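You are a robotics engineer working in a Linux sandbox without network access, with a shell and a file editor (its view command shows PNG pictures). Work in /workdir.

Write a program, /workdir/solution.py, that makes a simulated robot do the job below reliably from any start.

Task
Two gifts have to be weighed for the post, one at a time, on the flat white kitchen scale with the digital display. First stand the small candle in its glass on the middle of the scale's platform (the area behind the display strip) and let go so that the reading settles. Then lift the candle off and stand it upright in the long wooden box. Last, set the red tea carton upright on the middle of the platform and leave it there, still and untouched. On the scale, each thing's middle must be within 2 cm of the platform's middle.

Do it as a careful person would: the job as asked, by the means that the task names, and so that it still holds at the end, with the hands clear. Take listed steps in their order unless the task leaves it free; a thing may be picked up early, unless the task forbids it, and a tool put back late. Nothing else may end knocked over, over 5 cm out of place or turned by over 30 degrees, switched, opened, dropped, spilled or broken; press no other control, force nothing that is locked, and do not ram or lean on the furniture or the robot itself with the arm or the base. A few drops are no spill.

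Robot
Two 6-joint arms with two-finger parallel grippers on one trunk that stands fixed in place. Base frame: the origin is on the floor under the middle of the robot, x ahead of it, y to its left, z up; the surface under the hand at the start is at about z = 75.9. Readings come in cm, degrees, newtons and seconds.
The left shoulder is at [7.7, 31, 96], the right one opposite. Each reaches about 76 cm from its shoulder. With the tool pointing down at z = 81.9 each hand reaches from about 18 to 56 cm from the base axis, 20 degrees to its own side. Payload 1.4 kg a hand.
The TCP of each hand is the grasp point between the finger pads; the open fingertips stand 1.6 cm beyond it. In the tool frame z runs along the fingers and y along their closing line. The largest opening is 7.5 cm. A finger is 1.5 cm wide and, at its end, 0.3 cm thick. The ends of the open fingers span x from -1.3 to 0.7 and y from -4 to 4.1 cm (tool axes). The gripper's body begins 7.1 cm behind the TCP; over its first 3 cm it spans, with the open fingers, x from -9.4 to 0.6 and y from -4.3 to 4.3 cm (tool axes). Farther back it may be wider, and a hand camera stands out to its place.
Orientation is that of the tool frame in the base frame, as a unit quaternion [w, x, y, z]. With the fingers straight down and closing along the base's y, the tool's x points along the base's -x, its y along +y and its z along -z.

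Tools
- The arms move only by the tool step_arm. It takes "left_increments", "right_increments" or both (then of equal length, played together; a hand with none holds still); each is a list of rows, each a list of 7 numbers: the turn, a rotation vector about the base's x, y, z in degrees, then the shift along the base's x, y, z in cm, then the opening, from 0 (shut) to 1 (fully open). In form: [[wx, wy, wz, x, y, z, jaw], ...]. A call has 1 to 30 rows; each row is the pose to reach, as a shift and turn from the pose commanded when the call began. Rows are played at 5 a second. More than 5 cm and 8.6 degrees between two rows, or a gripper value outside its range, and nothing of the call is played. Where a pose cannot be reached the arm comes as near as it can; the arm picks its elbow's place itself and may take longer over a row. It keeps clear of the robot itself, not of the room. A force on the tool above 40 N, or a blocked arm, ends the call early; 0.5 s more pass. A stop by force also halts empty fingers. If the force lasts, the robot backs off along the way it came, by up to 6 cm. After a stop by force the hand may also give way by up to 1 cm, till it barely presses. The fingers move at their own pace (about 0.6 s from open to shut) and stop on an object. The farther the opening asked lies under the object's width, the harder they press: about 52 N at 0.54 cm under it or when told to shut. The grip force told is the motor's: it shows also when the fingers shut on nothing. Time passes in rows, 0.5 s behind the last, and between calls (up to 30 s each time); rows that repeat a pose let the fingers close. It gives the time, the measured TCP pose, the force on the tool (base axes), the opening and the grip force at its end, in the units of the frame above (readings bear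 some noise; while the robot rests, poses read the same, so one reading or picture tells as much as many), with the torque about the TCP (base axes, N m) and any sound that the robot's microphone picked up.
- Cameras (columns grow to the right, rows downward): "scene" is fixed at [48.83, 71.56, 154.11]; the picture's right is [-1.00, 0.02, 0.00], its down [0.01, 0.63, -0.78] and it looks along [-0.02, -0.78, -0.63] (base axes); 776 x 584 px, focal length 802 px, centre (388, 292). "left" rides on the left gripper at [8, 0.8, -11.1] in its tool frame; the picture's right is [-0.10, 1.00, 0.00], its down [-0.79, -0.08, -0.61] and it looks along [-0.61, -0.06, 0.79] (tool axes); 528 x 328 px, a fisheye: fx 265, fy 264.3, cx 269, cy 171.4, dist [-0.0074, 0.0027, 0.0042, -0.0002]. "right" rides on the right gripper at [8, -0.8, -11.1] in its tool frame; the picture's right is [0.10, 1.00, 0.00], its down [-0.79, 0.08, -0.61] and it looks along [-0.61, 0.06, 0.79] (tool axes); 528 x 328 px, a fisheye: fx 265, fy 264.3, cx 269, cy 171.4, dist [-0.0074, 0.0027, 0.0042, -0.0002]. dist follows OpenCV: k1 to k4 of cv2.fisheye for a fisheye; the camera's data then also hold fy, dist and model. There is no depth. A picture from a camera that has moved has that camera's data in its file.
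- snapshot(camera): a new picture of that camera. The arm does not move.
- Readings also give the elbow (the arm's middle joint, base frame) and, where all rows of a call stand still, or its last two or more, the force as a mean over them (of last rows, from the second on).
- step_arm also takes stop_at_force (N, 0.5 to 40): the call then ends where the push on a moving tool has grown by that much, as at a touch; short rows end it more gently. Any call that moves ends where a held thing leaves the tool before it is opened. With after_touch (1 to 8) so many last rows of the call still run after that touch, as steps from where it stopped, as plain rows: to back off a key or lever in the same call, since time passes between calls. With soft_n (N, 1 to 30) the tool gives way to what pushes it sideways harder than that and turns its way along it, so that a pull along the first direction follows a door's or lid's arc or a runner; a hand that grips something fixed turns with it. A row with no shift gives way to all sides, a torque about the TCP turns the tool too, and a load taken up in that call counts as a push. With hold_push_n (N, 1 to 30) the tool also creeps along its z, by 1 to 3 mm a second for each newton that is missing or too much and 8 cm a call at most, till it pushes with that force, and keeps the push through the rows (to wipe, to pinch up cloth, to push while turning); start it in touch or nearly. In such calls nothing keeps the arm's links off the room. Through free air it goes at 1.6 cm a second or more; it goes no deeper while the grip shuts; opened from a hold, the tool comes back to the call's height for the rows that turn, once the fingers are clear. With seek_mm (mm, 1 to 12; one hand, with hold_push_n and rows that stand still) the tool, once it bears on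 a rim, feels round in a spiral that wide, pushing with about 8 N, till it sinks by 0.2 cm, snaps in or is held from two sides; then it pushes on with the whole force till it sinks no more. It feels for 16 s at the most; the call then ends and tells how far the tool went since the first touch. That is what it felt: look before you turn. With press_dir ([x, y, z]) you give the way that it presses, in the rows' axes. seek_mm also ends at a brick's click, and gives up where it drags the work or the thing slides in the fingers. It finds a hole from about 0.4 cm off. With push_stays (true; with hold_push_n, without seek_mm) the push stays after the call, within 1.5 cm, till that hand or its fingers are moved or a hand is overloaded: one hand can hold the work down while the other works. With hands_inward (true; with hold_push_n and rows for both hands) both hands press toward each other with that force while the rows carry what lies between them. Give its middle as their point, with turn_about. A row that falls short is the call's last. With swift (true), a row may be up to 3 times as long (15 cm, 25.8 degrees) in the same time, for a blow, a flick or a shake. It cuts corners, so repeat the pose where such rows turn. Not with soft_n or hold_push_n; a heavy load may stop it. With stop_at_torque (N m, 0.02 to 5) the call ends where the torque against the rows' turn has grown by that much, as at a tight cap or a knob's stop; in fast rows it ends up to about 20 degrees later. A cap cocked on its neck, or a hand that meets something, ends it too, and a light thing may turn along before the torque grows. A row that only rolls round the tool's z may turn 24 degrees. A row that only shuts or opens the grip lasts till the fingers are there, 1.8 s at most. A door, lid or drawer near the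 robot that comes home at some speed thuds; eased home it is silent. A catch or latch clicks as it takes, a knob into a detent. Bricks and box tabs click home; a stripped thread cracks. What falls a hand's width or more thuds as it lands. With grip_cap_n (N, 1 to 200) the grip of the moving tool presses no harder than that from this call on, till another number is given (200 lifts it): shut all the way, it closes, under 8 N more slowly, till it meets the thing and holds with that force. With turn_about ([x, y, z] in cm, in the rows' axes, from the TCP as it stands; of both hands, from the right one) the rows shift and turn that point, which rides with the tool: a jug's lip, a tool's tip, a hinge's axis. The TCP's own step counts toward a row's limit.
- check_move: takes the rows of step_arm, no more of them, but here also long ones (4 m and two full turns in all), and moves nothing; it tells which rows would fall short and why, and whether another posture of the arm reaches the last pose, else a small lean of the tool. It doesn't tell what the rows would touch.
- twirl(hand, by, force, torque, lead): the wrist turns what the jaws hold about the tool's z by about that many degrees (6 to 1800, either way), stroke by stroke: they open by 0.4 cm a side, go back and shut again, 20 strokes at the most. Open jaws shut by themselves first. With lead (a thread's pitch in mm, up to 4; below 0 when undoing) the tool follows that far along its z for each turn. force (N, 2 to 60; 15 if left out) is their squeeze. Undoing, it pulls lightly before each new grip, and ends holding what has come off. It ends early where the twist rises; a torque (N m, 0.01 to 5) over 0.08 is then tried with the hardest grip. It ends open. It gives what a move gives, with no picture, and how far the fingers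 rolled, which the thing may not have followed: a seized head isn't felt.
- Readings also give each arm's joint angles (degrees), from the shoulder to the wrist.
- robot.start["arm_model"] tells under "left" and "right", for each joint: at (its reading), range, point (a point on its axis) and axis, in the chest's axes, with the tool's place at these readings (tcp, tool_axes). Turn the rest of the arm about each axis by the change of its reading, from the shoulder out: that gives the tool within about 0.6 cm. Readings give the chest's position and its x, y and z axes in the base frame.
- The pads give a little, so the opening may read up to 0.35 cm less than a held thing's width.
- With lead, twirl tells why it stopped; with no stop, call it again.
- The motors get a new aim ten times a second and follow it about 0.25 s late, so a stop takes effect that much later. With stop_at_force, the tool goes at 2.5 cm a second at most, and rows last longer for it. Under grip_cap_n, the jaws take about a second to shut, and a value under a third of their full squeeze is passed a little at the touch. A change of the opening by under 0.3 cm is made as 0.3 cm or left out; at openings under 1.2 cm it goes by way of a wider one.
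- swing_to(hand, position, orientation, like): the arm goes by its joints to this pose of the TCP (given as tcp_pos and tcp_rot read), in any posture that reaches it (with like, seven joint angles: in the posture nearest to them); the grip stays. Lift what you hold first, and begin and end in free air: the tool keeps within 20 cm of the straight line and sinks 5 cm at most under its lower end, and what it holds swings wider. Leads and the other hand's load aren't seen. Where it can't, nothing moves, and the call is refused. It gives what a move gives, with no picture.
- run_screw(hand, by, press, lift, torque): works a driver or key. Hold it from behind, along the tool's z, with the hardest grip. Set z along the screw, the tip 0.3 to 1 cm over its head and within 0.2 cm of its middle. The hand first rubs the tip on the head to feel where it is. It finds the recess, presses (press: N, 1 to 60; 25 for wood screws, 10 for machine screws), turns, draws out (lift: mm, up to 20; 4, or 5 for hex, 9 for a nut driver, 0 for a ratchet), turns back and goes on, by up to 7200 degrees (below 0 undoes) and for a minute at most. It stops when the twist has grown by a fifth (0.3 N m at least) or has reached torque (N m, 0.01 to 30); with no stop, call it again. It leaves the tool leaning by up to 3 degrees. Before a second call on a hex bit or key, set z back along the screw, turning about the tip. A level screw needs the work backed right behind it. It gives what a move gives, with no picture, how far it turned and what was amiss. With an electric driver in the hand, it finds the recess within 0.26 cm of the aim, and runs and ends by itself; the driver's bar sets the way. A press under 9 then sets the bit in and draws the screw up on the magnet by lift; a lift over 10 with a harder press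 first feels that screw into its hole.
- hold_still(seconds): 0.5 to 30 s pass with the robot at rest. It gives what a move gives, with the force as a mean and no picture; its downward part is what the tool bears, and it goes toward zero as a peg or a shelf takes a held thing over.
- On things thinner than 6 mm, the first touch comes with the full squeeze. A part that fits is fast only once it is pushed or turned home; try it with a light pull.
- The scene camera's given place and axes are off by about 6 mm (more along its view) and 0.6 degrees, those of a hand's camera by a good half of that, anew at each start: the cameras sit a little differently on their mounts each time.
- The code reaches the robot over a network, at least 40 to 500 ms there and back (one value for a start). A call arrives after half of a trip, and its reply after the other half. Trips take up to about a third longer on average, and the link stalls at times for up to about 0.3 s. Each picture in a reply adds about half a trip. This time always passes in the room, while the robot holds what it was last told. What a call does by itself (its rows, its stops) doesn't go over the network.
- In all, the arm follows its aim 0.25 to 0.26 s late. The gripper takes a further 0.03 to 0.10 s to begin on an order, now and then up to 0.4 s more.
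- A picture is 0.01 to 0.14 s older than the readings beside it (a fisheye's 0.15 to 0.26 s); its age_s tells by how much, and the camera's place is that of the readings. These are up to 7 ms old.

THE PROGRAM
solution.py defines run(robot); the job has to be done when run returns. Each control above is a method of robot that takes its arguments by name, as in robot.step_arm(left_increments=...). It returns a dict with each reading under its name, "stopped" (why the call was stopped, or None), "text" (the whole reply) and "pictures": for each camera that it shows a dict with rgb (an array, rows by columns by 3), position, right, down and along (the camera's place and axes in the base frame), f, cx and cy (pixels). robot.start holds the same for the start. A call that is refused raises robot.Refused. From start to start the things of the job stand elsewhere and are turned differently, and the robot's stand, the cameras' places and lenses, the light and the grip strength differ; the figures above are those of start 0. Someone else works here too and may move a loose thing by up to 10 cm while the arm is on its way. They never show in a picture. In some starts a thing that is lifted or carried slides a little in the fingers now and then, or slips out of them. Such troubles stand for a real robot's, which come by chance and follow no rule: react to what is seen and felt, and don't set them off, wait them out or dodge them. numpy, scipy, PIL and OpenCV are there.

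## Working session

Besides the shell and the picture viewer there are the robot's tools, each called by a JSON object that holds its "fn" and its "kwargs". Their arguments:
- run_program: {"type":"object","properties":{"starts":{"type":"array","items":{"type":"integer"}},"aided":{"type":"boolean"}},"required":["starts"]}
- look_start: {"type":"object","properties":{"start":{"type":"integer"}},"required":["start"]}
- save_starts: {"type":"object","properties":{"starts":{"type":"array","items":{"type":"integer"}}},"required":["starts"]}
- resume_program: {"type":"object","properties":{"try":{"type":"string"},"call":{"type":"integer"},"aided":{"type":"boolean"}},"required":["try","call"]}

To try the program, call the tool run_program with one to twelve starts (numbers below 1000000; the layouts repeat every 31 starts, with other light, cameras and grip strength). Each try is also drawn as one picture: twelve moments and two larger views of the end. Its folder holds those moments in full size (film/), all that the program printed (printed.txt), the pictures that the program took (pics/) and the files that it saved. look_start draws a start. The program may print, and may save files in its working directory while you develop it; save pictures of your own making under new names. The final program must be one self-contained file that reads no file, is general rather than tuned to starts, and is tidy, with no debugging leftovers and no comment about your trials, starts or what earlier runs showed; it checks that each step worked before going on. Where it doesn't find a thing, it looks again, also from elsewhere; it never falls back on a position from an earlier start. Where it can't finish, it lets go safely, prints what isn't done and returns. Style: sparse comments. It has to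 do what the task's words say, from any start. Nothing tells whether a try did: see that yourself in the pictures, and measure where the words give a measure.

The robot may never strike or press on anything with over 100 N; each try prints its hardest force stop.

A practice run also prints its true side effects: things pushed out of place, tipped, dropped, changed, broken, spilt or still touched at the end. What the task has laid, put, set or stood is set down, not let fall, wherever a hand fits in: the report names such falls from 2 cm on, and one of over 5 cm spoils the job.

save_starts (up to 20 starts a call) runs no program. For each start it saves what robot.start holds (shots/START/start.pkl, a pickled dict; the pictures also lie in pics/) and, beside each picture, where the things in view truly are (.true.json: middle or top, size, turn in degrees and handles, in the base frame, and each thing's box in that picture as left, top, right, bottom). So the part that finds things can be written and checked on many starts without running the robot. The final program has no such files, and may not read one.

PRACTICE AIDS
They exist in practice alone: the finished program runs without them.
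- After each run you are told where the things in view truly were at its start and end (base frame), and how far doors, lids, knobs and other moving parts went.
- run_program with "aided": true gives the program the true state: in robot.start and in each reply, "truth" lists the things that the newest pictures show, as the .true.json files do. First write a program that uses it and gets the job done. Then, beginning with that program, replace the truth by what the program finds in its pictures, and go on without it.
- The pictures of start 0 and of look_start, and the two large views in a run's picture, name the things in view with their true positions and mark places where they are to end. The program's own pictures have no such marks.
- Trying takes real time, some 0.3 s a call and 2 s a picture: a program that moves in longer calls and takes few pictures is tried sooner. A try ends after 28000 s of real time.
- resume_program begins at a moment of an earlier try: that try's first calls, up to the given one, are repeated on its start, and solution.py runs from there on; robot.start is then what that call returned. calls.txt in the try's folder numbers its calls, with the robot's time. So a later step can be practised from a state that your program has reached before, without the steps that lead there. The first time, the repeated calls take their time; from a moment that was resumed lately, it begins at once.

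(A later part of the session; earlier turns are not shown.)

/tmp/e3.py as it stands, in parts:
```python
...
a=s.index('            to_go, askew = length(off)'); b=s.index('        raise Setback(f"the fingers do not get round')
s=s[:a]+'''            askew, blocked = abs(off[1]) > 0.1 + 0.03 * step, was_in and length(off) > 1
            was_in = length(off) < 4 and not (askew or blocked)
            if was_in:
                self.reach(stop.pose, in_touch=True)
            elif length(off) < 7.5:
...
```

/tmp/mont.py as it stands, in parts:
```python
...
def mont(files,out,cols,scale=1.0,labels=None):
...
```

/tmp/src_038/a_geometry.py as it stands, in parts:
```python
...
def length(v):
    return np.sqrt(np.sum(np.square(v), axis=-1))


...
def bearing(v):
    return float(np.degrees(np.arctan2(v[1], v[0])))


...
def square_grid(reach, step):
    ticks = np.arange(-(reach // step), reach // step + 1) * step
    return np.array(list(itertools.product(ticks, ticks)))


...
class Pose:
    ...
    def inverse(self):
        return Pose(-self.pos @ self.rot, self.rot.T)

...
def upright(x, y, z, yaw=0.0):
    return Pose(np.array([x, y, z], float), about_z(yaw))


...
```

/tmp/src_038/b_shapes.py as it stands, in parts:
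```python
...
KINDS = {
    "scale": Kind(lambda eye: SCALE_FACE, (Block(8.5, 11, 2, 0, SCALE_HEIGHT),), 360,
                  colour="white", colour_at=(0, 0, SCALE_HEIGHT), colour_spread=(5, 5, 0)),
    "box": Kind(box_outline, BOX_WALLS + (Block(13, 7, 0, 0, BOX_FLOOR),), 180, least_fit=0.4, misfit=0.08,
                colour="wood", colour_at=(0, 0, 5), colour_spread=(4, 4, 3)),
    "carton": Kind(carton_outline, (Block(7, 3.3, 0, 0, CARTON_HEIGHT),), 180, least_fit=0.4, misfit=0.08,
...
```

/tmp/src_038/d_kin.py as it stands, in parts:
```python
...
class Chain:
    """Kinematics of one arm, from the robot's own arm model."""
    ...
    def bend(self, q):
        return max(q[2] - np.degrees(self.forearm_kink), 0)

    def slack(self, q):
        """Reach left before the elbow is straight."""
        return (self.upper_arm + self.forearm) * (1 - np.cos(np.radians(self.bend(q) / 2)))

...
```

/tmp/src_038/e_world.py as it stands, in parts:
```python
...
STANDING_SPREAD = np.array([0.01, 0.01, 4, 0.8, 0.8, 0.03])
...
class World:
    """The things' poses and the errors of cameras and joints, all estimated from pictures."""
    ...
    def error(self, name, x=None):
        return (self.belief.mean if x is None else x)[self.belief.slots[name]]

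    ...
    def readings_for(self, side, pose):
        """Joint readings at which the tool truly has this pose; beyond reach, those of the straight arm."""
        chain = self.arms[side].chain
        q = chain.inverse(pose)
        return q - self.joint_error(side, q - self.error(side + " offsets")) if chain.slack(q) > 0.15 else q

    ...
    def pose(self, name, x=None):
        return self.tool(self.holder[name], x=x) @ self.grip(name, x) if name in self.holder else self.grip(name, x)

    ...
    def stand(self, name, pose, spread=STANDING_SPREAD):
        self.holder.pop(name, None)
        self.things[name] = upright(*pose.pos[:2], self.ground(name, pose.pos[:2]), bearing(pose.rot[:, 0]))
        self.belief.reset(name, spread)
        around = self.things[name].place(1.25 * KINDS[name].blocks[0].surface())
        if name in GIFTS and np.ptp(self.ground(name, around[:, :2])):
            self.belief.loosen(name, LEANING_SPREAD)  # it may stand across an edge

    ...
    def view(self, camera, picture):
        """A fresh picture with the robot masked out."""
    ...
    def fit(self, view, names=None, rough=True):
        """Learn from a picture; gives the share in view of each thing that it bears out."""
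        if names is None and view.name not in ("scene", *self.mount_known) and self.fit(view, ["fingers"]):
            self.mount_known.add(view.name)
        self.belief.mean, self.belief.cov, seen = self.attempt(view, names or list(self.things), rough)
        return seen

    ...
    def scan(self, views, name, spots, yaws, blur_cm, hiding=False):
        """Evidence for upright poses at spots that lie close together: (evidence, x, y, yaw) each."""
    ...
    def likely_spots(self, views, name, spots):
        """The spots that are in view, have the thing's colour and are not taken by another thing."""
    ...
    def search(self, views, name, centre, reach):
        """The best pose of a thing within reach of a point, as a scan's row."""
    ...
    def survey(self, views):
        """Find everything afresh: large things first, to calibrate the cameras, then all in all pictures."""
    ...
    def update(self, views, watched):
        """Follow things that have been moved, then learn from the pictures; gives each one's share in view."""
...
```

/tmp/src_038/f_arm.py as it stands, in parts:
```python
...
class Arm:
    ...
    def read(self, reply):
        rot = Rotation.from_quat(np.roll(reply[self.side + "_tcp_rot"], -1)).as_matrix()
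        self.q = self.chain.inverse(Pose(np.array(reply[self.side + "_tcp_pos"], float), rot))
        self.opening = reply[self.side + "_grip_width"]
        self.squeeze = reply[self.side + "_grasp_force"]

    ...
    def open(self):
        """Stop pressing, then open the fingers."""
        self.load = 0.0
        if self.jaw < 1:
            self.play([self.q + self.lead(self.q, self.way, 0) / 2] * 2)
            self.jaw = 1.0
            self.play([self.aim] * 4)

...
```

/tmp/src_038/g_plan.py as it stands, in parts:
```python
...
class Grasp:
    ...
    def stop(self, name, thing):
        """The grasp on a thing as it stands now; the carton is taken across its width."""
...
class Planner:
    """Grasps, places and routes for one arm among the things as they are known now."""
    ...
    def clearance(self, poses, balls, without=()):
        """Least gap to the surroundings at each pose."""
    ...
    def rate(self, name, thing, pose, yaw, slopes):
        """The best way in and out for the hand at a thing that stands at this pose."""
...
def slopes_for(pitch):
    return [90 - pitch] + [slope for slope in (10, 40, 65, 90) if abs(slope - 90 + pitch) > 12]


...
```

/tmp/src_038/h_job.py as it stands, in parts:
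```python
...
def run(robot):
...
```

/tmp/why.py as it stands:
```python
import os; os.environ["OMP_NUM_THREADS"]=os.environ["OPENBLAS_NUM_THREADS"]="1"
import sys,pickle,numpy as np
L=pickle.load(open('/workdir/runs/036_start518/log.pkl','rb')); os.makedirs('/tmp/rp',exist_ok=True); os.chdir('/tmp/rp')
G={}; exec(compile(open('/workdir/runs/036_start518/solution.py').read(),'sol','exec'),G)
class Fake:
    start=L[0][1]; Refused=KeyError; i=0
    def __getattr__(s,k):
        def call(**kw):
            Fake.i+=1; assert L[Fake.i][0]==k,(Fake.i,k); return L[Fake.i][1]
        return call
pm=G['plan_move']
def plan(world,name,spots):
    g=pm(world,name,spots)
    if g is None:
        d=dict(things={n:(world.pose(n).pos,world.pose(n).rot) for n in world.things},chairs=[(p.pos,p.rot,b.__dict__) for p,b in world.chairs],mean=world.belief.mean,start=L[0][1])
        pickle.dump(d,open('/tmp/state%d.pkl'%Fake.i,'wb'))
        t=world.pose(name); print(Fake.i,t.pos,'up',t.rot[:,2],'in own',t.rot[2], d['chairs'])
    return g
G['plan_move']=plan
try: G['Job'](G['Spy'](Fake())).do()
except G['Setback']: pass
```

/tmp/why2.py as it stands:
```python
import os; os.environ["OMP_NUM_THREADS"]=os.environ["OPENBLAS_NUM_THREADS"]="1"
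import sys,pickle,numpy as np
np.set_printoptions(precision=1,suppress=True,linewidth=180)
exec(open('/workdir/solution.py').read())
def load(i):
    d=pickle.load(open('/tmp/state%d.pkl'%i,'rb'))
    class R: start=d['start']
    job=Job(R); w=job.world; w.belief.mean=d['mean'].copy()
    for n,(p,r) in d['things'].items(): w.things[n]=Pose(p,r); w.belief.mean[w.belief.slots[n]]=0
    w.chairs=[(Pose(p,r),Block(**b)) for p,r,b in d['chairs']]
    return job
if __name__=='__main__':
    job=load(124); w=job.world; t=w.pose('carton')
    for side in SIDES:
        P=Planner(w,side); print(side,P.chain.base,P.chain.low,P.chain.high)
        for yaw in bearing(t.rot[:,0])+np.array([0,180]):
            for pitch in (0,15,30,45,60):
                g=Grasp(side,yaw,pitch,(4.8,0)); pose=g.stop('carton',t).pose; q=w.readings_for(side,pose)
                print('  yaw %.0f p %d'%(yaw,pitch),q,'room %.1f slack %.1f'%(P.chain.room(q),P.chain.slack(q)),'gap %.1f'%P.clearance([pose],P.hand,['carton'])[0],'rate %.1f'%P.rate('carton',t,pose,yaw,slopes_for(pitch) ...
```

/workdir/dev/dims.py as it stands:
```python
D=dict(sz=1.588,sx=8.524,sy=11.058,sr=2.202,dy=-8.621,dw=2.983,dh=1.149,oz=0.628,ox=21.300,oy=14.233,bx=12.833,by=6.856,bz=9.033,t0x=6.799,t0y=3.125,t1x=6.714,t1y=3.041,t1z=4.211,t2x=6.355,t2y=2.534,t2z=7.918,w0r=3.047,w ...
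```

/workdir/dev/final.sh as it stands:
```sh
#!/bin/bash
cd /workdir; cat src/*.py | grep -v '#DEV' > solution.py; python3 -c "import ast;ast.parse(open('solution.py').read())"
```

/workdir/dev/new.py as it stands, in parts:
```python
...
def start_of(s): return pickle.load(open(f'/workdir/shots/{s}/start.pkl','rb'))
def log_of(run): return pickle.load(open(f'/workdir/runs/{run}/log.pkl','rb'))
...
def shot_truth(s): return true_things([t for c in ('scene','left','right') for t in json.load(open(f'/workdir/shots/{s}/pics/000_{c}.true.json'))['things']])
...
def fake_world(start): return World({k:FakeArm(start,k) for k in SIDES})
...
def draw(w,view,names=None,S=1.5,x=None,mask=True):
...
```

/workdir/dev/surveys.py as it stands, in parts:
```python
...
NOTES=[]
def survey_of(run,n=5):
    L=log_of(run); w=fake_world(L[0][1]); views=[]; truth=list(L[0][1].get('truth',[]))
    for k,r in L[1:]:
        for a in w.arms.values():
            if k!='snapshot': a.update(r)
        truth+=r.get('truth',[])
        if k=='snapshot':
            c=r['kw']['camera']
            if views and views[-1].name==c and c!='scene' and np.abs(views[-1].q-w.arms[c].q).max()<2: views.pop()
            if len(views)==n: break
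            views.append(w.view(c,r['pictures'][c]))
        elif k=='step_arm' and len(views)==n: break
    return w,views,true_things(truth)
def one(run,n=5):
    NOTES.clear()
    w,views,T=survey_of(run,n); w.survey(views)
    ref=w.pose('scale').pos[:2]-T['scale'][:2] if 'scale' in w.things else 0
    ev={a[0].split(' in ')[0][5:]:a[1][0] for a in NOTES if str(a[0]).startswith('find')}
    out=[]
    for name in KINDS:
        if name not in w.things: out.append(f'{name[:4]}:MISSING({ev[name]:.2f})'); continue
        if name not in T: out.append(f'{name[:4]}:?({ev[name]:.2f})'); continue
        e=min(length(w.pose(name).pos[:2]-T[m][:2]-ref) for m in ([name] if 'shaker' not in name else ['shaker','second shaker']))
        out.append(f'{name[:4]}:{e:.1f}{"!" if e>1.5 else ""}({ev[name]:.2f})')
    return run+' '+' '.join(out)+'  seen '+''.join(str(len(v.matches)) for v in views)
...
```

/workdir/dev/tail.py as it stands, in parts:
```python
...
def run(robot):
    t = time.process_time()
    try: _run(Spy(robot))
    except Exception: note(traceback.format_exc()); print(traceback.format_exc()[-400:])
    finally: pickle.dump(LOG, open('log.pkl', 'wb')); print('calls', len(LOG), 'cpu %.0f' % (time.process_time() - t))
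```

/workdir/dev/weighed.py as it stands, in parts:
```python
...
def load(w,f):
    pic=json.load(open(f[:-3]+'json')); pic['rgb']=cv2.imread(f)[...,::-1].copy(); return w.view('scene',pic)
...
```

View /tmp/a.png

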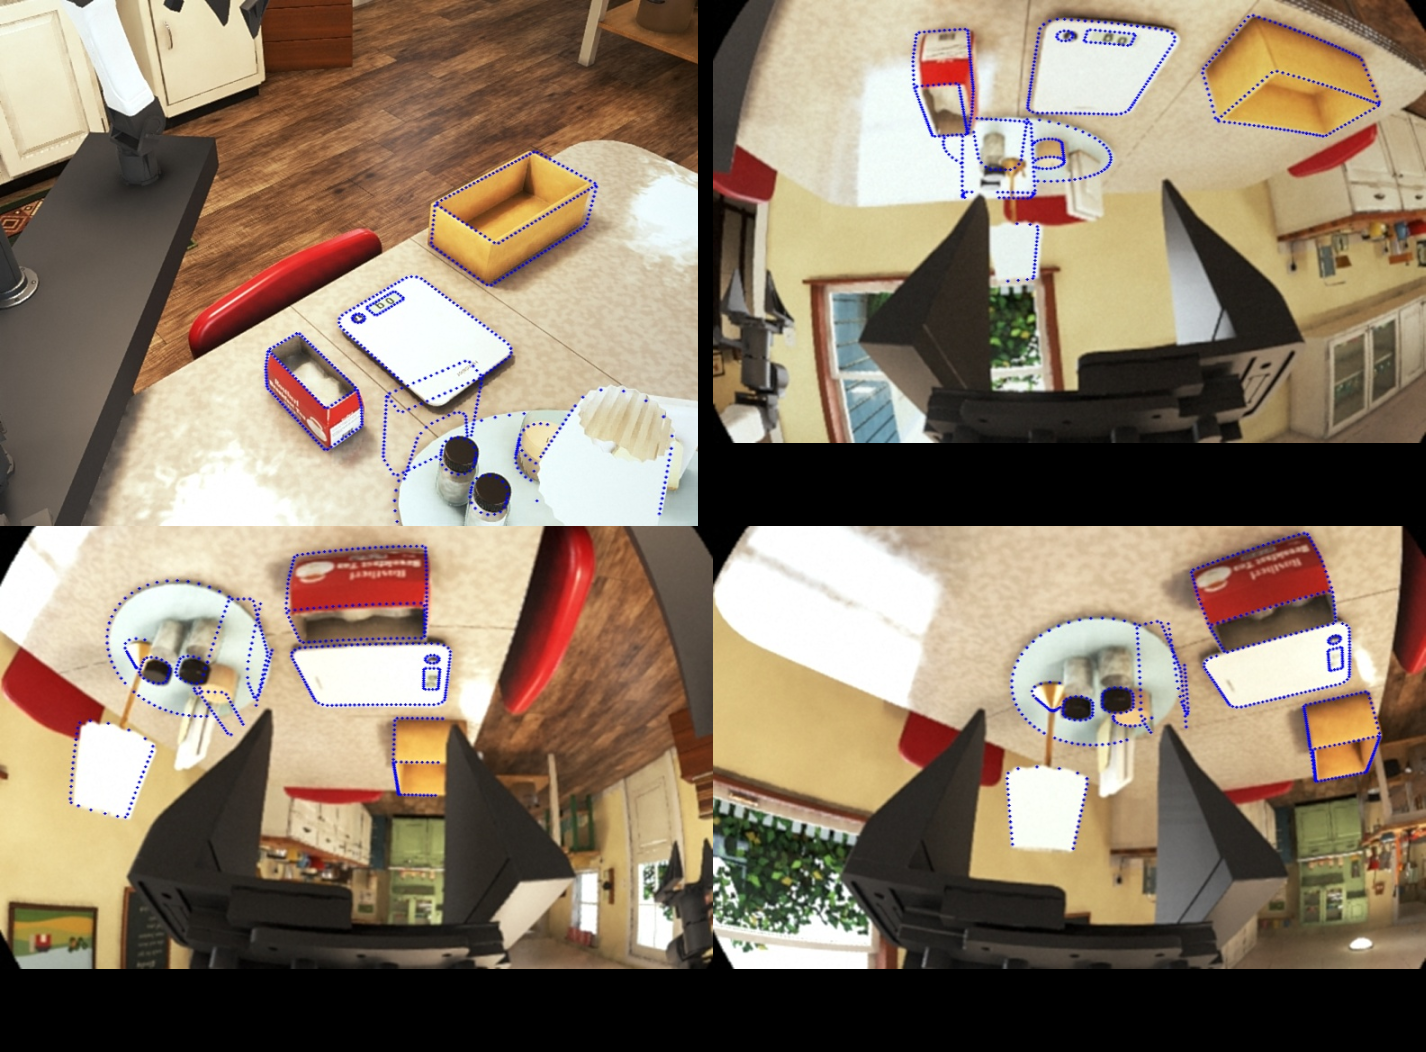

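```bash
cd /workdir && tail -8 dev/surveys.py; cat > /tmp/nap.py <<'E'
exec(open('/workdir/dev/surveys.py').read().split("if __name__")[0])
w,views,T=survey_of('039_start544',5); w.survey(views); print(T['napkins'],list(w.things))
w.things.pop('napkins',None)
t=T['napkins']; spots=t[:2]+square_grid(2,.5)
print('likely',len(w.likely_spots(views,'napkins',spots)),len(spots))
for hiding in (False,True):
  for blur in (.75,.45,.18):
    s=w.scan(views,'napkins',spots,t[2]+np.arange(-15,16,5),blur,hiding); b=s[np.argmax(s[:,0])]
    print(hiding,blur,b,[round(float(w.scan([v],'napkins',b[None,1:3],[b[3]],blur,hiding)[0,0]),2) for v in views])
w.search(views,'napkins',w.pose('tray').pos[:2],21.3); print(*w.found,sep='\n')
sp=square_grid(21.3,1.5); sp=w.likely_spots(views,'napkins',w.pose('tray').pos[:2]+sp[length(sp)<=21.3]); 
sc=np.vstack([w.scan(views,'napkins',p[None],np.arange(0,180,10),.75) for p in sp]); print(sc[np.argsort(-sc[:,0])[:10]])
w.stand('napkins',upright(*b[1:3],0,b[3])); mont([draw(w,v,['napkins'],S=1.3) for v in views[1:]],'/tmp/a.png',2)
E
python3 /tmp/nap.py
```

```text
        if name not in T: out.append(f'{name[:4]}:?({ev[name]:.2f})'); continue
        e=min(length(w.pose(name).pos[:2]-T[m][:2]-ref) for m in ([name] if 'shaker' not in name else ['shaker','second shaker']))
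        out.append(f'{name[:4]}:{e:.1f}{"!" if e>1.5 else ""}({ev[name]:.2f})')
    return run+' '+' '.join(out)+'  seen '+''.join(str(len(v.matches)) for v in views)
if __name__=='__main__':
    from multiprocessing import Pool
    with Pool(2) as p:
        for l in p.imap(one,[os.path.basename(r) for r in sys.argv[1:]]): print(l,flush=True)
[ 82.7 -17.  175. ] ['scale', 'box', 'carton', 'tray', 'lamp', 'shaker', 'second shaker', 'candle']
likely 81 81
False 0.75 [  0.31  82.7  -16.5  175.  ] [0.02, -0.01, 0.11, 0.0, 0.19]
False 0.45 [  0.28  82.2  -17.5  185.  ] [-0.02, -0.02, 0.03, 0.0, 0.24]
False 0.18 [  0.21  83.7  -17.   180.  ] [-0.08, 0.01, 0.09, 0.0, 0.19]
True 0.75 [  0.35  82.2  -16.   175.  ] [0.01, -0.02, 0.1, 0.0, 0.23]
True 0.45 [  0.36  82.7  -16.5  175.  ] [0.02, 0.01, 0.17, 0.0, 0.16]
True 0.18 [  0.3  82.7 -16.5 175. ] [0.0, 0.0, 0.16, 0.0, 0.13]
[  0.16  77.59 -25.02  78.42]
[  0.14  58.62 -29.3  177.35]
[  0.13  62.74 -12.57  21.55]
[  0.13  61.02 -17.67  -1.05]
[  0.11  57.27 -15.87  28.45]
[  0.05  56.37 -21.8   81.05]
[  0.03  54.72 -25.17   0.  ]
[0. 0. 0. 0.]
[ -0.02  56.97 -28.55 123.17]
[[  0.55  72.79 -23.9   90.  ]
 [  0.53  72.79 -23.9  100.  ]
 [  0.51  68.29 -26.9  160.  ]
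 [  0.49  59.29 -17.9  100.  ]
 [  0.48  59.29 -17.9   90.  ]
 [  0.46  56.29 -22.4   80.  ]
 [  0.45  59.29 -17.9   80.  ]
 [  0.45  66.79 -26.9  160.  ]
 [  0.45  63.79 -13.4   10.  ]
 [  0.45  78.79 -25.4   80.  ]]
```

```bash
cd /workdir && cat > dev/allsurveys.py <<'E'
"""allsurveys.py OUT [runs] : the first survey of each logged run against the layout's truth"""
exec(open('/workdir/dev/surveys.py').read().split("def one")[0])
def layout_truth(s):
    T={}
    for k in [s%31]+[k for k in range(31,420) if k%31==s%31]:
        if os.path.exists(f'shots/{k}'):
            try: T={**shot_truth(k),**T}
            except KeyError: pass
    return T
def survey_of(run,n=5):
    L=log_of(run); w=fake_world(L[0][1]); views=[]
    for k,r in L[1:]:
        if k!='snapshot':
            for a in w.arms.values(): a.update(r)
        if k=='snapshot':
            c=r['kw']['camera']
            if views and views[-1].name==c and c!='scene' and np.abs(views[-1].q-w.arms[c].q).max()<2: views.pop()
            if len(views)==n: break
            views.append(w.view(c,r['pictures'][c]))
        elif k=='step_arm' and len(views)==n: break
    return w,views
def one(run):
    NOTES.clear(); t=time.process_time()
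    try:
        T=layout_truth(int(run.split('start')[1])); w,views=survey_of(run)
        if [v.name for v in views]!=['scene','left','left','right','right']: return run+' skip'
        w.survey(views)
    except Exception as e: return run+' error '+repr(e)
    ref=w.pose('scale').pos[:2]-T['scale'][:2] if 'scale' in w.things else 0
    ev={a[0].split(' in ')[0][5:]:a[1][0] for a in NOTES if str(a[0]).startswith('find')}
    out=[]
    for name in KINDS:
        if name not in w.things: out.append(f'{name[:4]}:MISSING({ev[name]:.2f})'); continue
        if name not in T: out.append(f'{name[:4]}:?({ev[name]:.2f})'); continue
        e=min(length(w.pose(name).pos[:2]-T[m][:2]-ref) for m in ([name] if 'shaker' not in name else ['shaker','second shaker']))
        out.append(f'{name[:4]}:{e:.1f}{"!" if e>1.5 else ""}({ev[name]:.2f})')
    return run+' '+' '.join(out)+' cpu %.0f'%(time.process_time()-t)
if __name__=='__main__':
    from multiprocessing import Pool
    cv2.setNumThreads(1)
    runs=sys.argv[2:] or list({r.split('start')[1]:r for r in sorted(os.path.basename(os.path.dirname(f)) for f in glob.glob('runs/0[123]*/log.pkl')) if r[:3] not in ('036',)}.values())
    with Pool(2) as p, open(sys.argv[1],'w') as f:
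        for l in p.imap(one,runs): print(l,file=f,flush=True)
E
ls runs/0[123]*/log.pkl | sed 's/.*start//; s#/.*##' | sort -un | wc -l; (nohup python3 dev/allsurveys.py /tmp/base.txt > /tmp/base.err 2>&1 &); sleep 570; wc -l /tmp/base.txt; grep -E '!|MISSING|error' /tmp/base.txt | cut -c1-220; cat /tmp/base.err
```

```text
76
26 /tmp/base.txt
014_start28 scal:0.0(1.63) box:0.3(0.87) cart:0.2(1.23) tray:0.2(0.69) lamp:MISSING(0.14) shak:0.1(1.33) seco:0.2(0.65) napk:0.4(0.60) cand:0.2(0.98) cpu 43
```

```bash
cd /workdir && python3 - <<'E'
import glob,re,numpy as np,json
seen={}
for f in sorted(glob.glob('runs/0[0-3]*/dev.txt')):
    s=int(f.split('start')[1].split('/')[0]); picked=False; has=False
    for l in open(f):
        m=re.search(r'follow \w+ n=.* ([\d.]+)$',l)
        if m and float(m.group(1))<7.3: break
        m=re.search(r'MOVED candle \[(.*?)\] \[(.*?)\]',l)
        if m:
            a,b=(np.array(g.split(),float)[1:3] for g in m.groups())
            if np.linalg.norm(a-b)>3: seen.setdefault((s,)+tuple(np.round(b/2)),(f.split('/')[1],a,b)); break
rows=[(min(np.linalg.norm([b[0]-7.7,b[1]-y,16]) for y in (31,-31)),r,a,b) for r,a,b in seen.values()]
for d,r,a,b in sorted(rows,key=lambda r:-r[0])[:12]: print('%.1f'%d,r,a,b,'%.1f'%np.linalg.norm(a-b))
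print(len(rows),'moves in',len({f.split('start')[1] for f in glob.glob('runs/0[0-3]*/dev.txt')}),'starts')
E
python3 - <<'E'
exec(open('/workdir/dev/new.py').read())
def note(*a): pass
st=start_of(11); ch=Chain(st,'left'); p=st['pictures']['left']
def cam(p):
    u,_,vt=np.linalg.svd(np.c_[p['right'],p['down'],p['along']]); return Pose(np.array(p['position'],float),u@vt)
tool=Pose(np.array(st['left_tcp_pos']),Rotation.from_quat(np.roll(st['left_tcp_rot'],-1)).as_matrix()); mount=tool.inverse()@cam(p)
for n in ('051','057','059','061','065'):
    t=cam(json.load(open(f'/workdir/runs/038_start538/pics/{n}_left.json')))@mount.inverse(); q=ch.inverse(t); print(n,t.pos,'pitch %.0f'%bearing(-t.rot[2,[2,0]]),'bend %.1f slack %.2f'%(ch.bend(q),ch.slack(q)))
w=World({}); f='/workdir/runs/038_start538/pics/031_scene.png'; pic=json.load(open(f[:-3]+'json')); pic['rgb']=cv2.imread(f)[...,::-1].copy(); v=w.view('scene',pic)
w.stand('scale',upright(53,-7.8,0,-45),STANDING_SPREAD*.05); w.fit(v,['scale']); w.stand('tray',upright(79.2,10.6,0,-85)); print(w.search([v],'candle',np.array([76,7.]),9))
E
```

```text
79.4 026_start349 [77.1  10.84] [82.31  8.89] 5.6
77.2 039_start538 [72.42  7.97] [78.67  5.15] 6.9
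75.3 033_start8 [77.45 10.48] [76.72  5.49] 5.0
74.1 015_start4 [75.81 10.93] [75.19  5.  ] 6.0
73.0 013_start6 [72.25  7.62] [72.7   1.84] 5.8
72.2 033_start0 [73.25  8.12] [72.19  2.8 ] 5.4
72.0 011_start59 [70.4  11.47] [74.05  7.97] 5.1
70.9 011_start7 [71.21 10.4 ] [72.11  6.03] 4.5
68.6 032_start3 [74.22  9.97] [70.27  7.91] 4.5
68.1 033_start3 [70.16 10.56] [68.71  5.34] 5.4
10 moves in 78 starts
051 [71.79  7.41 84.87] pitch 76 bend 56.8 slack 6.22
057 [74.55  6.81 84.04] pitch 76 bend 41.8 slack 3.40
059 [74.65  7.07 84.24] pitch 76 bend 42.1 slack 3.45
061 [77.46  6.56 83.87] pitch 77 bend 18.5 slack 0.67
065 [76.57  6.72 85.25] pitch 76 bend 27.4 slack 1.47
[ 0.24 78.84  5.92  0.  ]
```

```bash
cd /workdir && sed -e 's/036_start518/039_start538/g; s/^        t=world.pose(name); print.*/        print(Fake.i); sys.exit()/' /tmp/why.py > /tmp/why4.py && python3 /tmp/why4.py && dev/final.sh && cat > /tmp/why5.py <<'E'
exec(open('/tmp/why2.py').read().split("if __name__")[0])
np.set_printoptions(precision=2)
job=load(18); w=job.world; t=w.pose('candle'); P=Planner(w,'left'); ch=P.chain
print({n:w.pose(n).pos for n in w.things},ch.upper_arm,ch.forearm,ch.shoulder_out,w.error('left offsets'))
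rad=bearing(t.pos[:2]-ch.base[:2])
for hold in ((6.2,1.6),(6.2,2.0)):
 for pitch in (70,75,80):
  for dy in (-7.5,0,7.5,15):
    pose=Grasp('left',rad+dy,pitch,hold).stop('candle',t).pose; q=w.readings_for('left',pose)
    gaps={n[:6]:round(float(P.clearance([pose],P.hand,[m for m in P.solids if m!=n])[0]),1) for n in ('lamp','shaker','second shaker','scale','tray','chairs')}
    print(hold,pitch,dy,'slack %.2f %.2f'%(ch.slack(q),ch.slack(ch.inverse(pose))),gaps,'rate %.1f'%P.rate('candle',t,pose,rad+dy,slopes_for(pitch))[0].cost)
E
python3 /tmp/why5.py; wc -l /tmp/base.txt
```

```text
Setback: something has been moved
18
{'scale': array([52.63, -7.68, 76.  ]), 'box': array([29.99,  2.16, 76.01]), 'carton': array([ 66.  , -22.55,  75.99]), 'tray': array([78.88, 10.64, 76.01]), 'lamp': array([85.68,  8.79, 76.79]), 'shaker': array([77.89, -3.72, 76.8 ]), 'second shaker': array([82.66, -0.4 , 76.8 ]), 'napkins': array([73.01, 18.9 , 76.79]), 'candle': array([78.79,  5.1 , 76.81])} 26.401923988934755 25.22701918696725 2.0000244868620065 [ 0.62 -0.19  0.22  0.98  2.03 -0.5 ]
(6.2, 1.6) 70 -7.5 slack 0.00 0.00 {'lamp': 1.4, 'shaker': 1.4, 'second': 1.4, 'scale': 1.4, 'tray': 0.6, 'chairs': 1.4} rate inf
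(6.2, 1.6) 70 0 slack 0.00 0.00 {'lamp': 1.4, 'shaker': 1.4, 'second': 1.4, 'scale': 1.4, 'tray': 0.6, 'chairs': 1.4} rate inf
(6.2, 1.6) 70 7.5 slack 0.00 0.00 {'lamp': 1.4, 'shaker': 1.4, 'second': 1.4, 'scale': 1.4, 'tray': 0.9, 'chairs': 1.4} rate inf
(6.2, 1.6) 70 15 slack 0.00 0.00 {'lamp': 1.4, 'shaker': 1.4, 'second': 1.4, 'scale': 1.4, 'tray': 1.2, 'chairs': 1.4} rate inf
(6.2, 1.6) 75 -7.5 slack 0.13 0.13 {'lamp': 0.2, 'shaker': 0.2, 'second': 0.2, 'scale': 0.2, 'tray': -0.6, 'chairs': 0.2} rate inf
(6.2, 1.6) 75 0 slack 0.30 0.31 {'lamp': 0.2, 'shaker': 0.2, 'second': 0.2, 'scale': 0.2, 'tray': -0.6, 'chairs': 0.2} rate inf
(6.2, 1.6) 75 7.5 slack 0.13 0.13 {'lamp': 0.2, 'shaker': 0.2, 'second': 0.2, 'scale': 0.2, 'tray': -0.3, 'chairs': 0.2} rate inf
(6.2, 1.6) 75 15 slack 0.00 0.00 {'lamp': 0.2, 'shaker': 0.2, 'second': 0.2, 'scale': 0.2, 'tray': 0.1, 'chairs': 0.2} rate inf
(6.2, 1.6) 80 -7.5 slack 0.79 0.81 {'lamp': -1.0, 'shaker': -1.0, 'second': -1.0, 'scale': -1.0, 'tray': -1.8, 'chairs': -1.0} rate inf
(6.2, 1.6) 80 0 slack 0.98 1.00 {'lamp': -1.0, 'shaker': -1.0, 'second': -1.0, 'scale': -1.0, 'tray': -1.8, 'chairs': -1.0} rate inf
(6.2, 1.6) 80 7.5 slack 0.80 0.81 {'lamp': -1.0, 'shaker': -1.0, 'second': -1.0, 'scale': -1.0, 'tray': -1.2, 'chairs': -1.0} rate inf
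(6.2, 1.6) 80 15 slack 0.24 0.25 {'lamp': -1.0, 'shaker': -1.0, 'second': -1.0, 'scale': -1.0, 'tray': -1.0, 'chairs': -1.0} rate inf
(6.2, 2.0) 70 -7.5 slack 0.00 0.00 {'lamp': 1.4, 'shaker': 1.4, 'second': 1.4, 'scale': 1.4, 'tray': 0.6, 'chairs': 1.4} rate inf
(6.2, 2.0) 70 0 slack 0.00 0.00 {'lamp': 1.4, 'shaker': 1.4, 'second': 1.4, 'scale': 1.4, 'tray': 0.8, 'chairs': 1.4} rate inf
(6.2, 2.0) 70 7.5 slack 0.00 0.00 {'lamp': 1.4, 'shaker': 1.4, 'second': 1.4, 'scale': 1.4, 'tray': 1.1, 'chairs': 1.4} rate inf
(6.2, 2.0) 70 15 slack 0.00 0.00 {'lamp': 1.4, 'shaker': 1.4, 'second': 1.4, 'scale': 1.4, 'tray': 1.4, 'chairs': 1.4} rate inf
(6.2, 2.0) 75 -7.5 slack 0.51 0.52 {'lamp': 0.2, 'shaker': 0.2, 'second': 0.2, 'scale': 0.2, 'tray': -0.6, 'chairs': 0.2} rate inf
(6.2, 2.0) 75 0 slack 0.69 0.71 {'lamp': 0.2, 'shaker': 0.2, 'second': 0.2, 'scale': 0.2, 'tray': -0.5, 'chairs': 0.2} rate inf
(6.2, 2.0) 75 7.5 slack 0.51 0.52 {'lamp': 0.2, 'shaker': 0.2, 'second': 0.2, 'scale': 0.2, 'tray': 0.0, 'chairs': 0.2} rate inf
(6.2, 2.0) 75 15 slack 0.00 0.00 {'lamp': 0.2, 'shaker': 0.2, 'second': 0.2, 'scale': 0.2, 'tray': 0.2, 'chairs': 0.2} rate inf
(6.2, 2.0) 80 -7.5 slack 1.18 1.21 {'lamp': -1.0, 'shaker': -1.0, 'second': -1.0, 'scale': -1.0, 'tray': -1.8, 'chairs': -1.0} rate inf
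(6.2, 2.0) 80 0 slack 1.38 1.40 {'lamp': -1.0, 'shaker': -1.0, 'second': -1.0, 'scale': -1.0, 'tray': -1.6, 'chairs': -1.0} rate inf
(6.2, 2.0) 80 7.5 slack 1.18 1.21 {'lamp': -1.0, 'shaker': -1.0, 'second': -1.0, 'scale': -1.0, 'tray': -1.0, 'chairs': -1.0} rate inf
(6.2, 2.0) 80 15 slack 0.61 0.63 {'lamp': -1.0, 'shaker': -1.0, 'second': -1.0, 'scale': -1.0, 'tray': -1.0, 'chairs': -1.0} rate inf
32 /tmp/base.txt
```

```bash
cd /workdir && for r in $(ls -d runs/029* runs/03[0-3]*); do echo "== $r"; awk '/^_run = run/{f=1} f' $r/solution.py | tail -n +7 | grep -v '^$' | head -40 | cut -c1-170; grep -E "PINCH|SHORT|TRY|EXP" $r/dev.txt | head -12 | cut -c1-150; done 2>/dev/null | head -150; wc -l /tmp/base.txt
```

```text
== runs/030_start4
def _do(self):
    w = self.world
    self.survey(("candle", "scale"))
    self.side = "left"; arm = self.arm
    tray = w.pose("tray"); note("tray", tray.pos, bearing(tray.rot[:, 0]))
    base = arm.chain.base
    toward = about_z(-25) @ unit((base - tray.pos) * (1, 1, 0))
    pl = self.planner(); pl.hand = hand_balls(0)
    best = (np.inf,)
    for xy in tray.pos[:2] + square_grid(21, 1.5):
        if np.sum((tray.local(np.r_[xy, 0])[:2] / np.subtract(TRAY_AXES, 2)) ** 2) > 1: continue
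        for pitch in (20, 30, 40, 50):
            p = tool_pose([*xy, 76.8], bearing(xy - base[:2]), pitch); p = p.shifted(-1.6 * p.rot[:, 2])
            c = pl.strain(p)
            if c < np.inf:
                gaps = pl.clearance([p.shifted(UP * h) for h in (3, 6)], pl.hand, ["tray"])
                r = np.r_[xy, 0] - tray.pos * (1, 1, 0)
                c += crowding(gaps.min() - 1) + (np.cross(toward, r)[2] / 3) ** 2
                if c < best[0]: best = c, p, pitch
    note("press at", best[0], best[1].pos, best[2], toward)
    p = best[1]
    self.travel(w.readings_for("left", p.shifted(8 * UP)))
    arm.shut(20)
    self.look(scene=True)
    self.reach(p.shifted(0.3 * UP), within=(.4, .4, .4))
    self.look(scene=True)
    for N, way in ((12, 1), (25, 1), (25, -1)):
        r = self.robot.step_arm(left_increments=[[0] * 7] * 8, hold_push_n=N, press_dir=[0, 0, -1], push_stays=False)
        note(r["text"])
        rows = [[0, 0, 0, *(way * toward * 0.3 * k).tolist(), 0] for k in [0] * 10 + list(range(1, 18))]
        r = self.robot.step_arm(left_increments=rows, hold_push_n=N, press_dir=[0, 0, -1])
        note(r["text"]); arm.read(r); arm.lose_aim()
        self.look(["tray"], scene=True)
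        note("tray", w.pose("tray").pos, bearing(w.pose("tray").rot[:, 0]), "candle", w.pose("candle").pos)
    r = self.robot.step_arm(left_increments=[[0, 0, 0, 0, 0, 2 * k, 0] for k in range(1, 9)]); note(r["text"]); arm.read(r); arm.lose_aim()
    self.left_to_do = []
Job.do = _do
== runs/031_start0
def _do(self):
    w = self.world
    self.survey(("candle", "scale"))
    self.side = "left"; arm = self.arm
    tray = w.pose("tray"); note("tray", tray.pos, bearing(tray.rot[:, 0]))
    base = arm.chain.base
    toward = about_z(-25) @ unit((base - tray.pos) * (1, 1, 0))
    pl = self.planner(); pl.hand = hand_balls(0)
    best = (np.inf,)
    for xy in tray.pos[:2] + square_grid(21, 1.5):
        if np.sum((tray.local(np.r_[xy, 0])[:2] / np.subtract(TRAY_AXES, 2)) ** 2) > 1: continue
        for pitch in (45, 50):
            p = tool_pose([*xy, 76.8], bearing(xy - base[:2]), pitch); p = p.shifted(-1.6 * p.rot[:, 2])
            c = pl.strain(p)
            if c < np.inf:
                gaps = pl.clearance([p.shifted(UP * h) for h in (3, 6)], pl.hand, ["tray"])
                r = np.r_[xy, 0] - tray.pos * (1, 1, 0)
                c += crowding(gaps.min() - 1) + (np.cross(toward, r)[2] / 3) ** 2
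                if c < best[0]: best = c, p, pitch
    note("press at", best[0], best[1].pos, best[2], toward)
    p = best[1]
    self.travel(w.readings_for("left", p.shifted(8 * UP)))
    arm.shut(20)
    self.look(scene=True)
    self.reach(p.shifted(0.3 * UP), within=(.4, .4, .4))
    self.look(scene=True)
    q0 = w.readings_for("left", p.shifted(-0.1 * UP))
    def aim(force, shift=0):
        q = w.readings_for("left", p.shifted(-0.1 * UP + shift * toward))
        tool, axes, points = arm.chain.frames(q)
        return q + np.degrees(np.sum(axes * np.cross(tool.place([0, 0, 1.6]) - points, force), -1) / 100 / STIFFNESS)
    def state(tag):
        t = self.tool(); note(tag, "tip", t.place([0, 0, 1.6]), "pitch %.1f" % bearing(-t.rot[2, [2, 0]]), LOG[-1][1]["left_contact_force"])
    for N in (8, 14, 20):
        try:
            arm.play([aim(-UP * N * k / 6) for k in range(1, 7)]); state(f"pressed {N}")
            last = 0
            for share in (0.4, 0.7, 1.0, 1.3):
                arm.play([aim(-UP * N + toward * N * s) for s in np.linspace(last, share, 4)[1:]] ); last = share; state(f"  drag {share}")
                if length((self.tool().pos - p.pos)[:2]) > 2: break
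== runs/032_start0
def _do(self):
    w = self.world
    self.survey(("candle", "scale"))
    side = "left" if w.pose("candle").pos[1] > 0 else "right"
    for short in (2.5, 3.2, 3.7, 4.1, 4.4):
        try:
            cost, grasp = Planner(w, side).grasps("candle", 70, (6.0, short))
            note("TRY", short, cost, grasp)
            self.side = side
            stop = self.close_in("candle", grasp)
            note("  delta", w.pose("candle").local(self.tool().place([0, 0, 1.6])))
            self.arm.shut(40)
            note("  SHUT", self.arm.opening, self.arm.squeeze)
            self.arm.read(self.robot.hold_still(seconds=2))
            note("  WAITED", self.arm.opening, self.arm.squeeze)
            self.taken_from, self.taken_width = w.pose("candle").pos, self.arm.opening
            self.look(scene=True)
            if self.arm.opening < 3: raise Setback("lost")
            w.attach("candle", side)
            self.reach(self.tool().shifted(1.5 * UP + stop.away), load=2.2)
            self.arm.read(self.robot.hold_still(seconds=4))
            note("  LIFTED", self.arm.opening, self.arm.squeeze)
            self.look(scene=True)
            self.taken_width = self.arm.opening
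            GIFTS["candle"] = Gift(2.2, 40, 2.0, (3, 7.3), {})
            self.set_down("candle", self.below("candle"))
            self.locate("candle", "scale")
        except Setback as e:
            note("FAILED", e)
            self.let_go("candle"); self.locate("candle", "scale")
    self.left_to_do = []
Job.do = _do
[13 t28] TRY 2.5 2.5199128991283475 Grasp(side='left', yaw=np.float64(-3.171289080260042), pitch=70, hold=(6.0, 2.5), slope=20)
[32 t86] TRY 3.2 3.319152972086722 Grasp(side='left', yaw=np.float64(-2.862684853057388), pitch=70, hold=(6.0, 3.2), slope=20)
[51 t112] TRY 3.7 3.518468172760013 Grasp(side='left', yaw=np.float64(-2.7463942853288543), pitch=70, hold=(6.0, 3.7), slope=20)
[70 t138] TRY 4.1 3.7312423437128857 Grasp(side='left', yaw=np.float64(-2.6616847852650984), pitch=70, hold=(6.0, 4.1), slope=20)
[88 t164] TRY 4.4 5.429436650497081 Grasp(side='left', yaw=np.float64(4.980427046244454), pitch=70, hold=(6.0, 4.4), slope=40)
== runs/032_start3
def _do(self):
    w = self.world
    self.survey(("candle", "scale"))
    side = "left" if w.pose("candle").pos[1] > 0 else "right"
    for short in (2.5, 3.2, 3.7, 4.1, 4.4):
        try:
            cost, grasp = Planner(w, side).grasps("candle", 70, (6.0, short))
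            note("TRY", short, cost, grasp)
            self.side = side
            stop = self.close_in("candle", grasp)
            note("  delta", w.pose("candle").local(self.tool().place([0, 0, 1.6])))
            self.arm.shut(40)
            note("  SHUT", self.arm.opening, self.arm.squeeze)
            self.arm.read(self.robot.hold_still(seconds=2))
            note("  WAITED", self.arm.opening, self.arm.squeeze)
            self.taken_from, self.taken_width = w.pose("candle").pos, self.arm.opening
            self.look(scene=True)
            if self.arm.opening < 3: raise Setback("lost")
            w.attach("candle", side)
            self.reach(self.tool().shifted(1.5 * UP + stop.away), load=2.2)
            self.arm.read(self.robot.hold_still(seconds=4))
            note("  LIFTED", self.arm.opening, self.arm.squeeze)
            self.look(scene=True)
            self.taken_width = self.arm.opening
            GIFTS["candle"] = Gift(2.2, 40, 2.0, (3, 7.3), {})
            self.set_down("candle", self.below("candle"))
            self.locate("candle", "scale")
        except Setback as e:
            note("FAILED", e)
            self.let_go("candle"); self.locate("candle", "scale")
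    self.left_to_do = []
Job.do = _do
33 /tmp/base.txt
```

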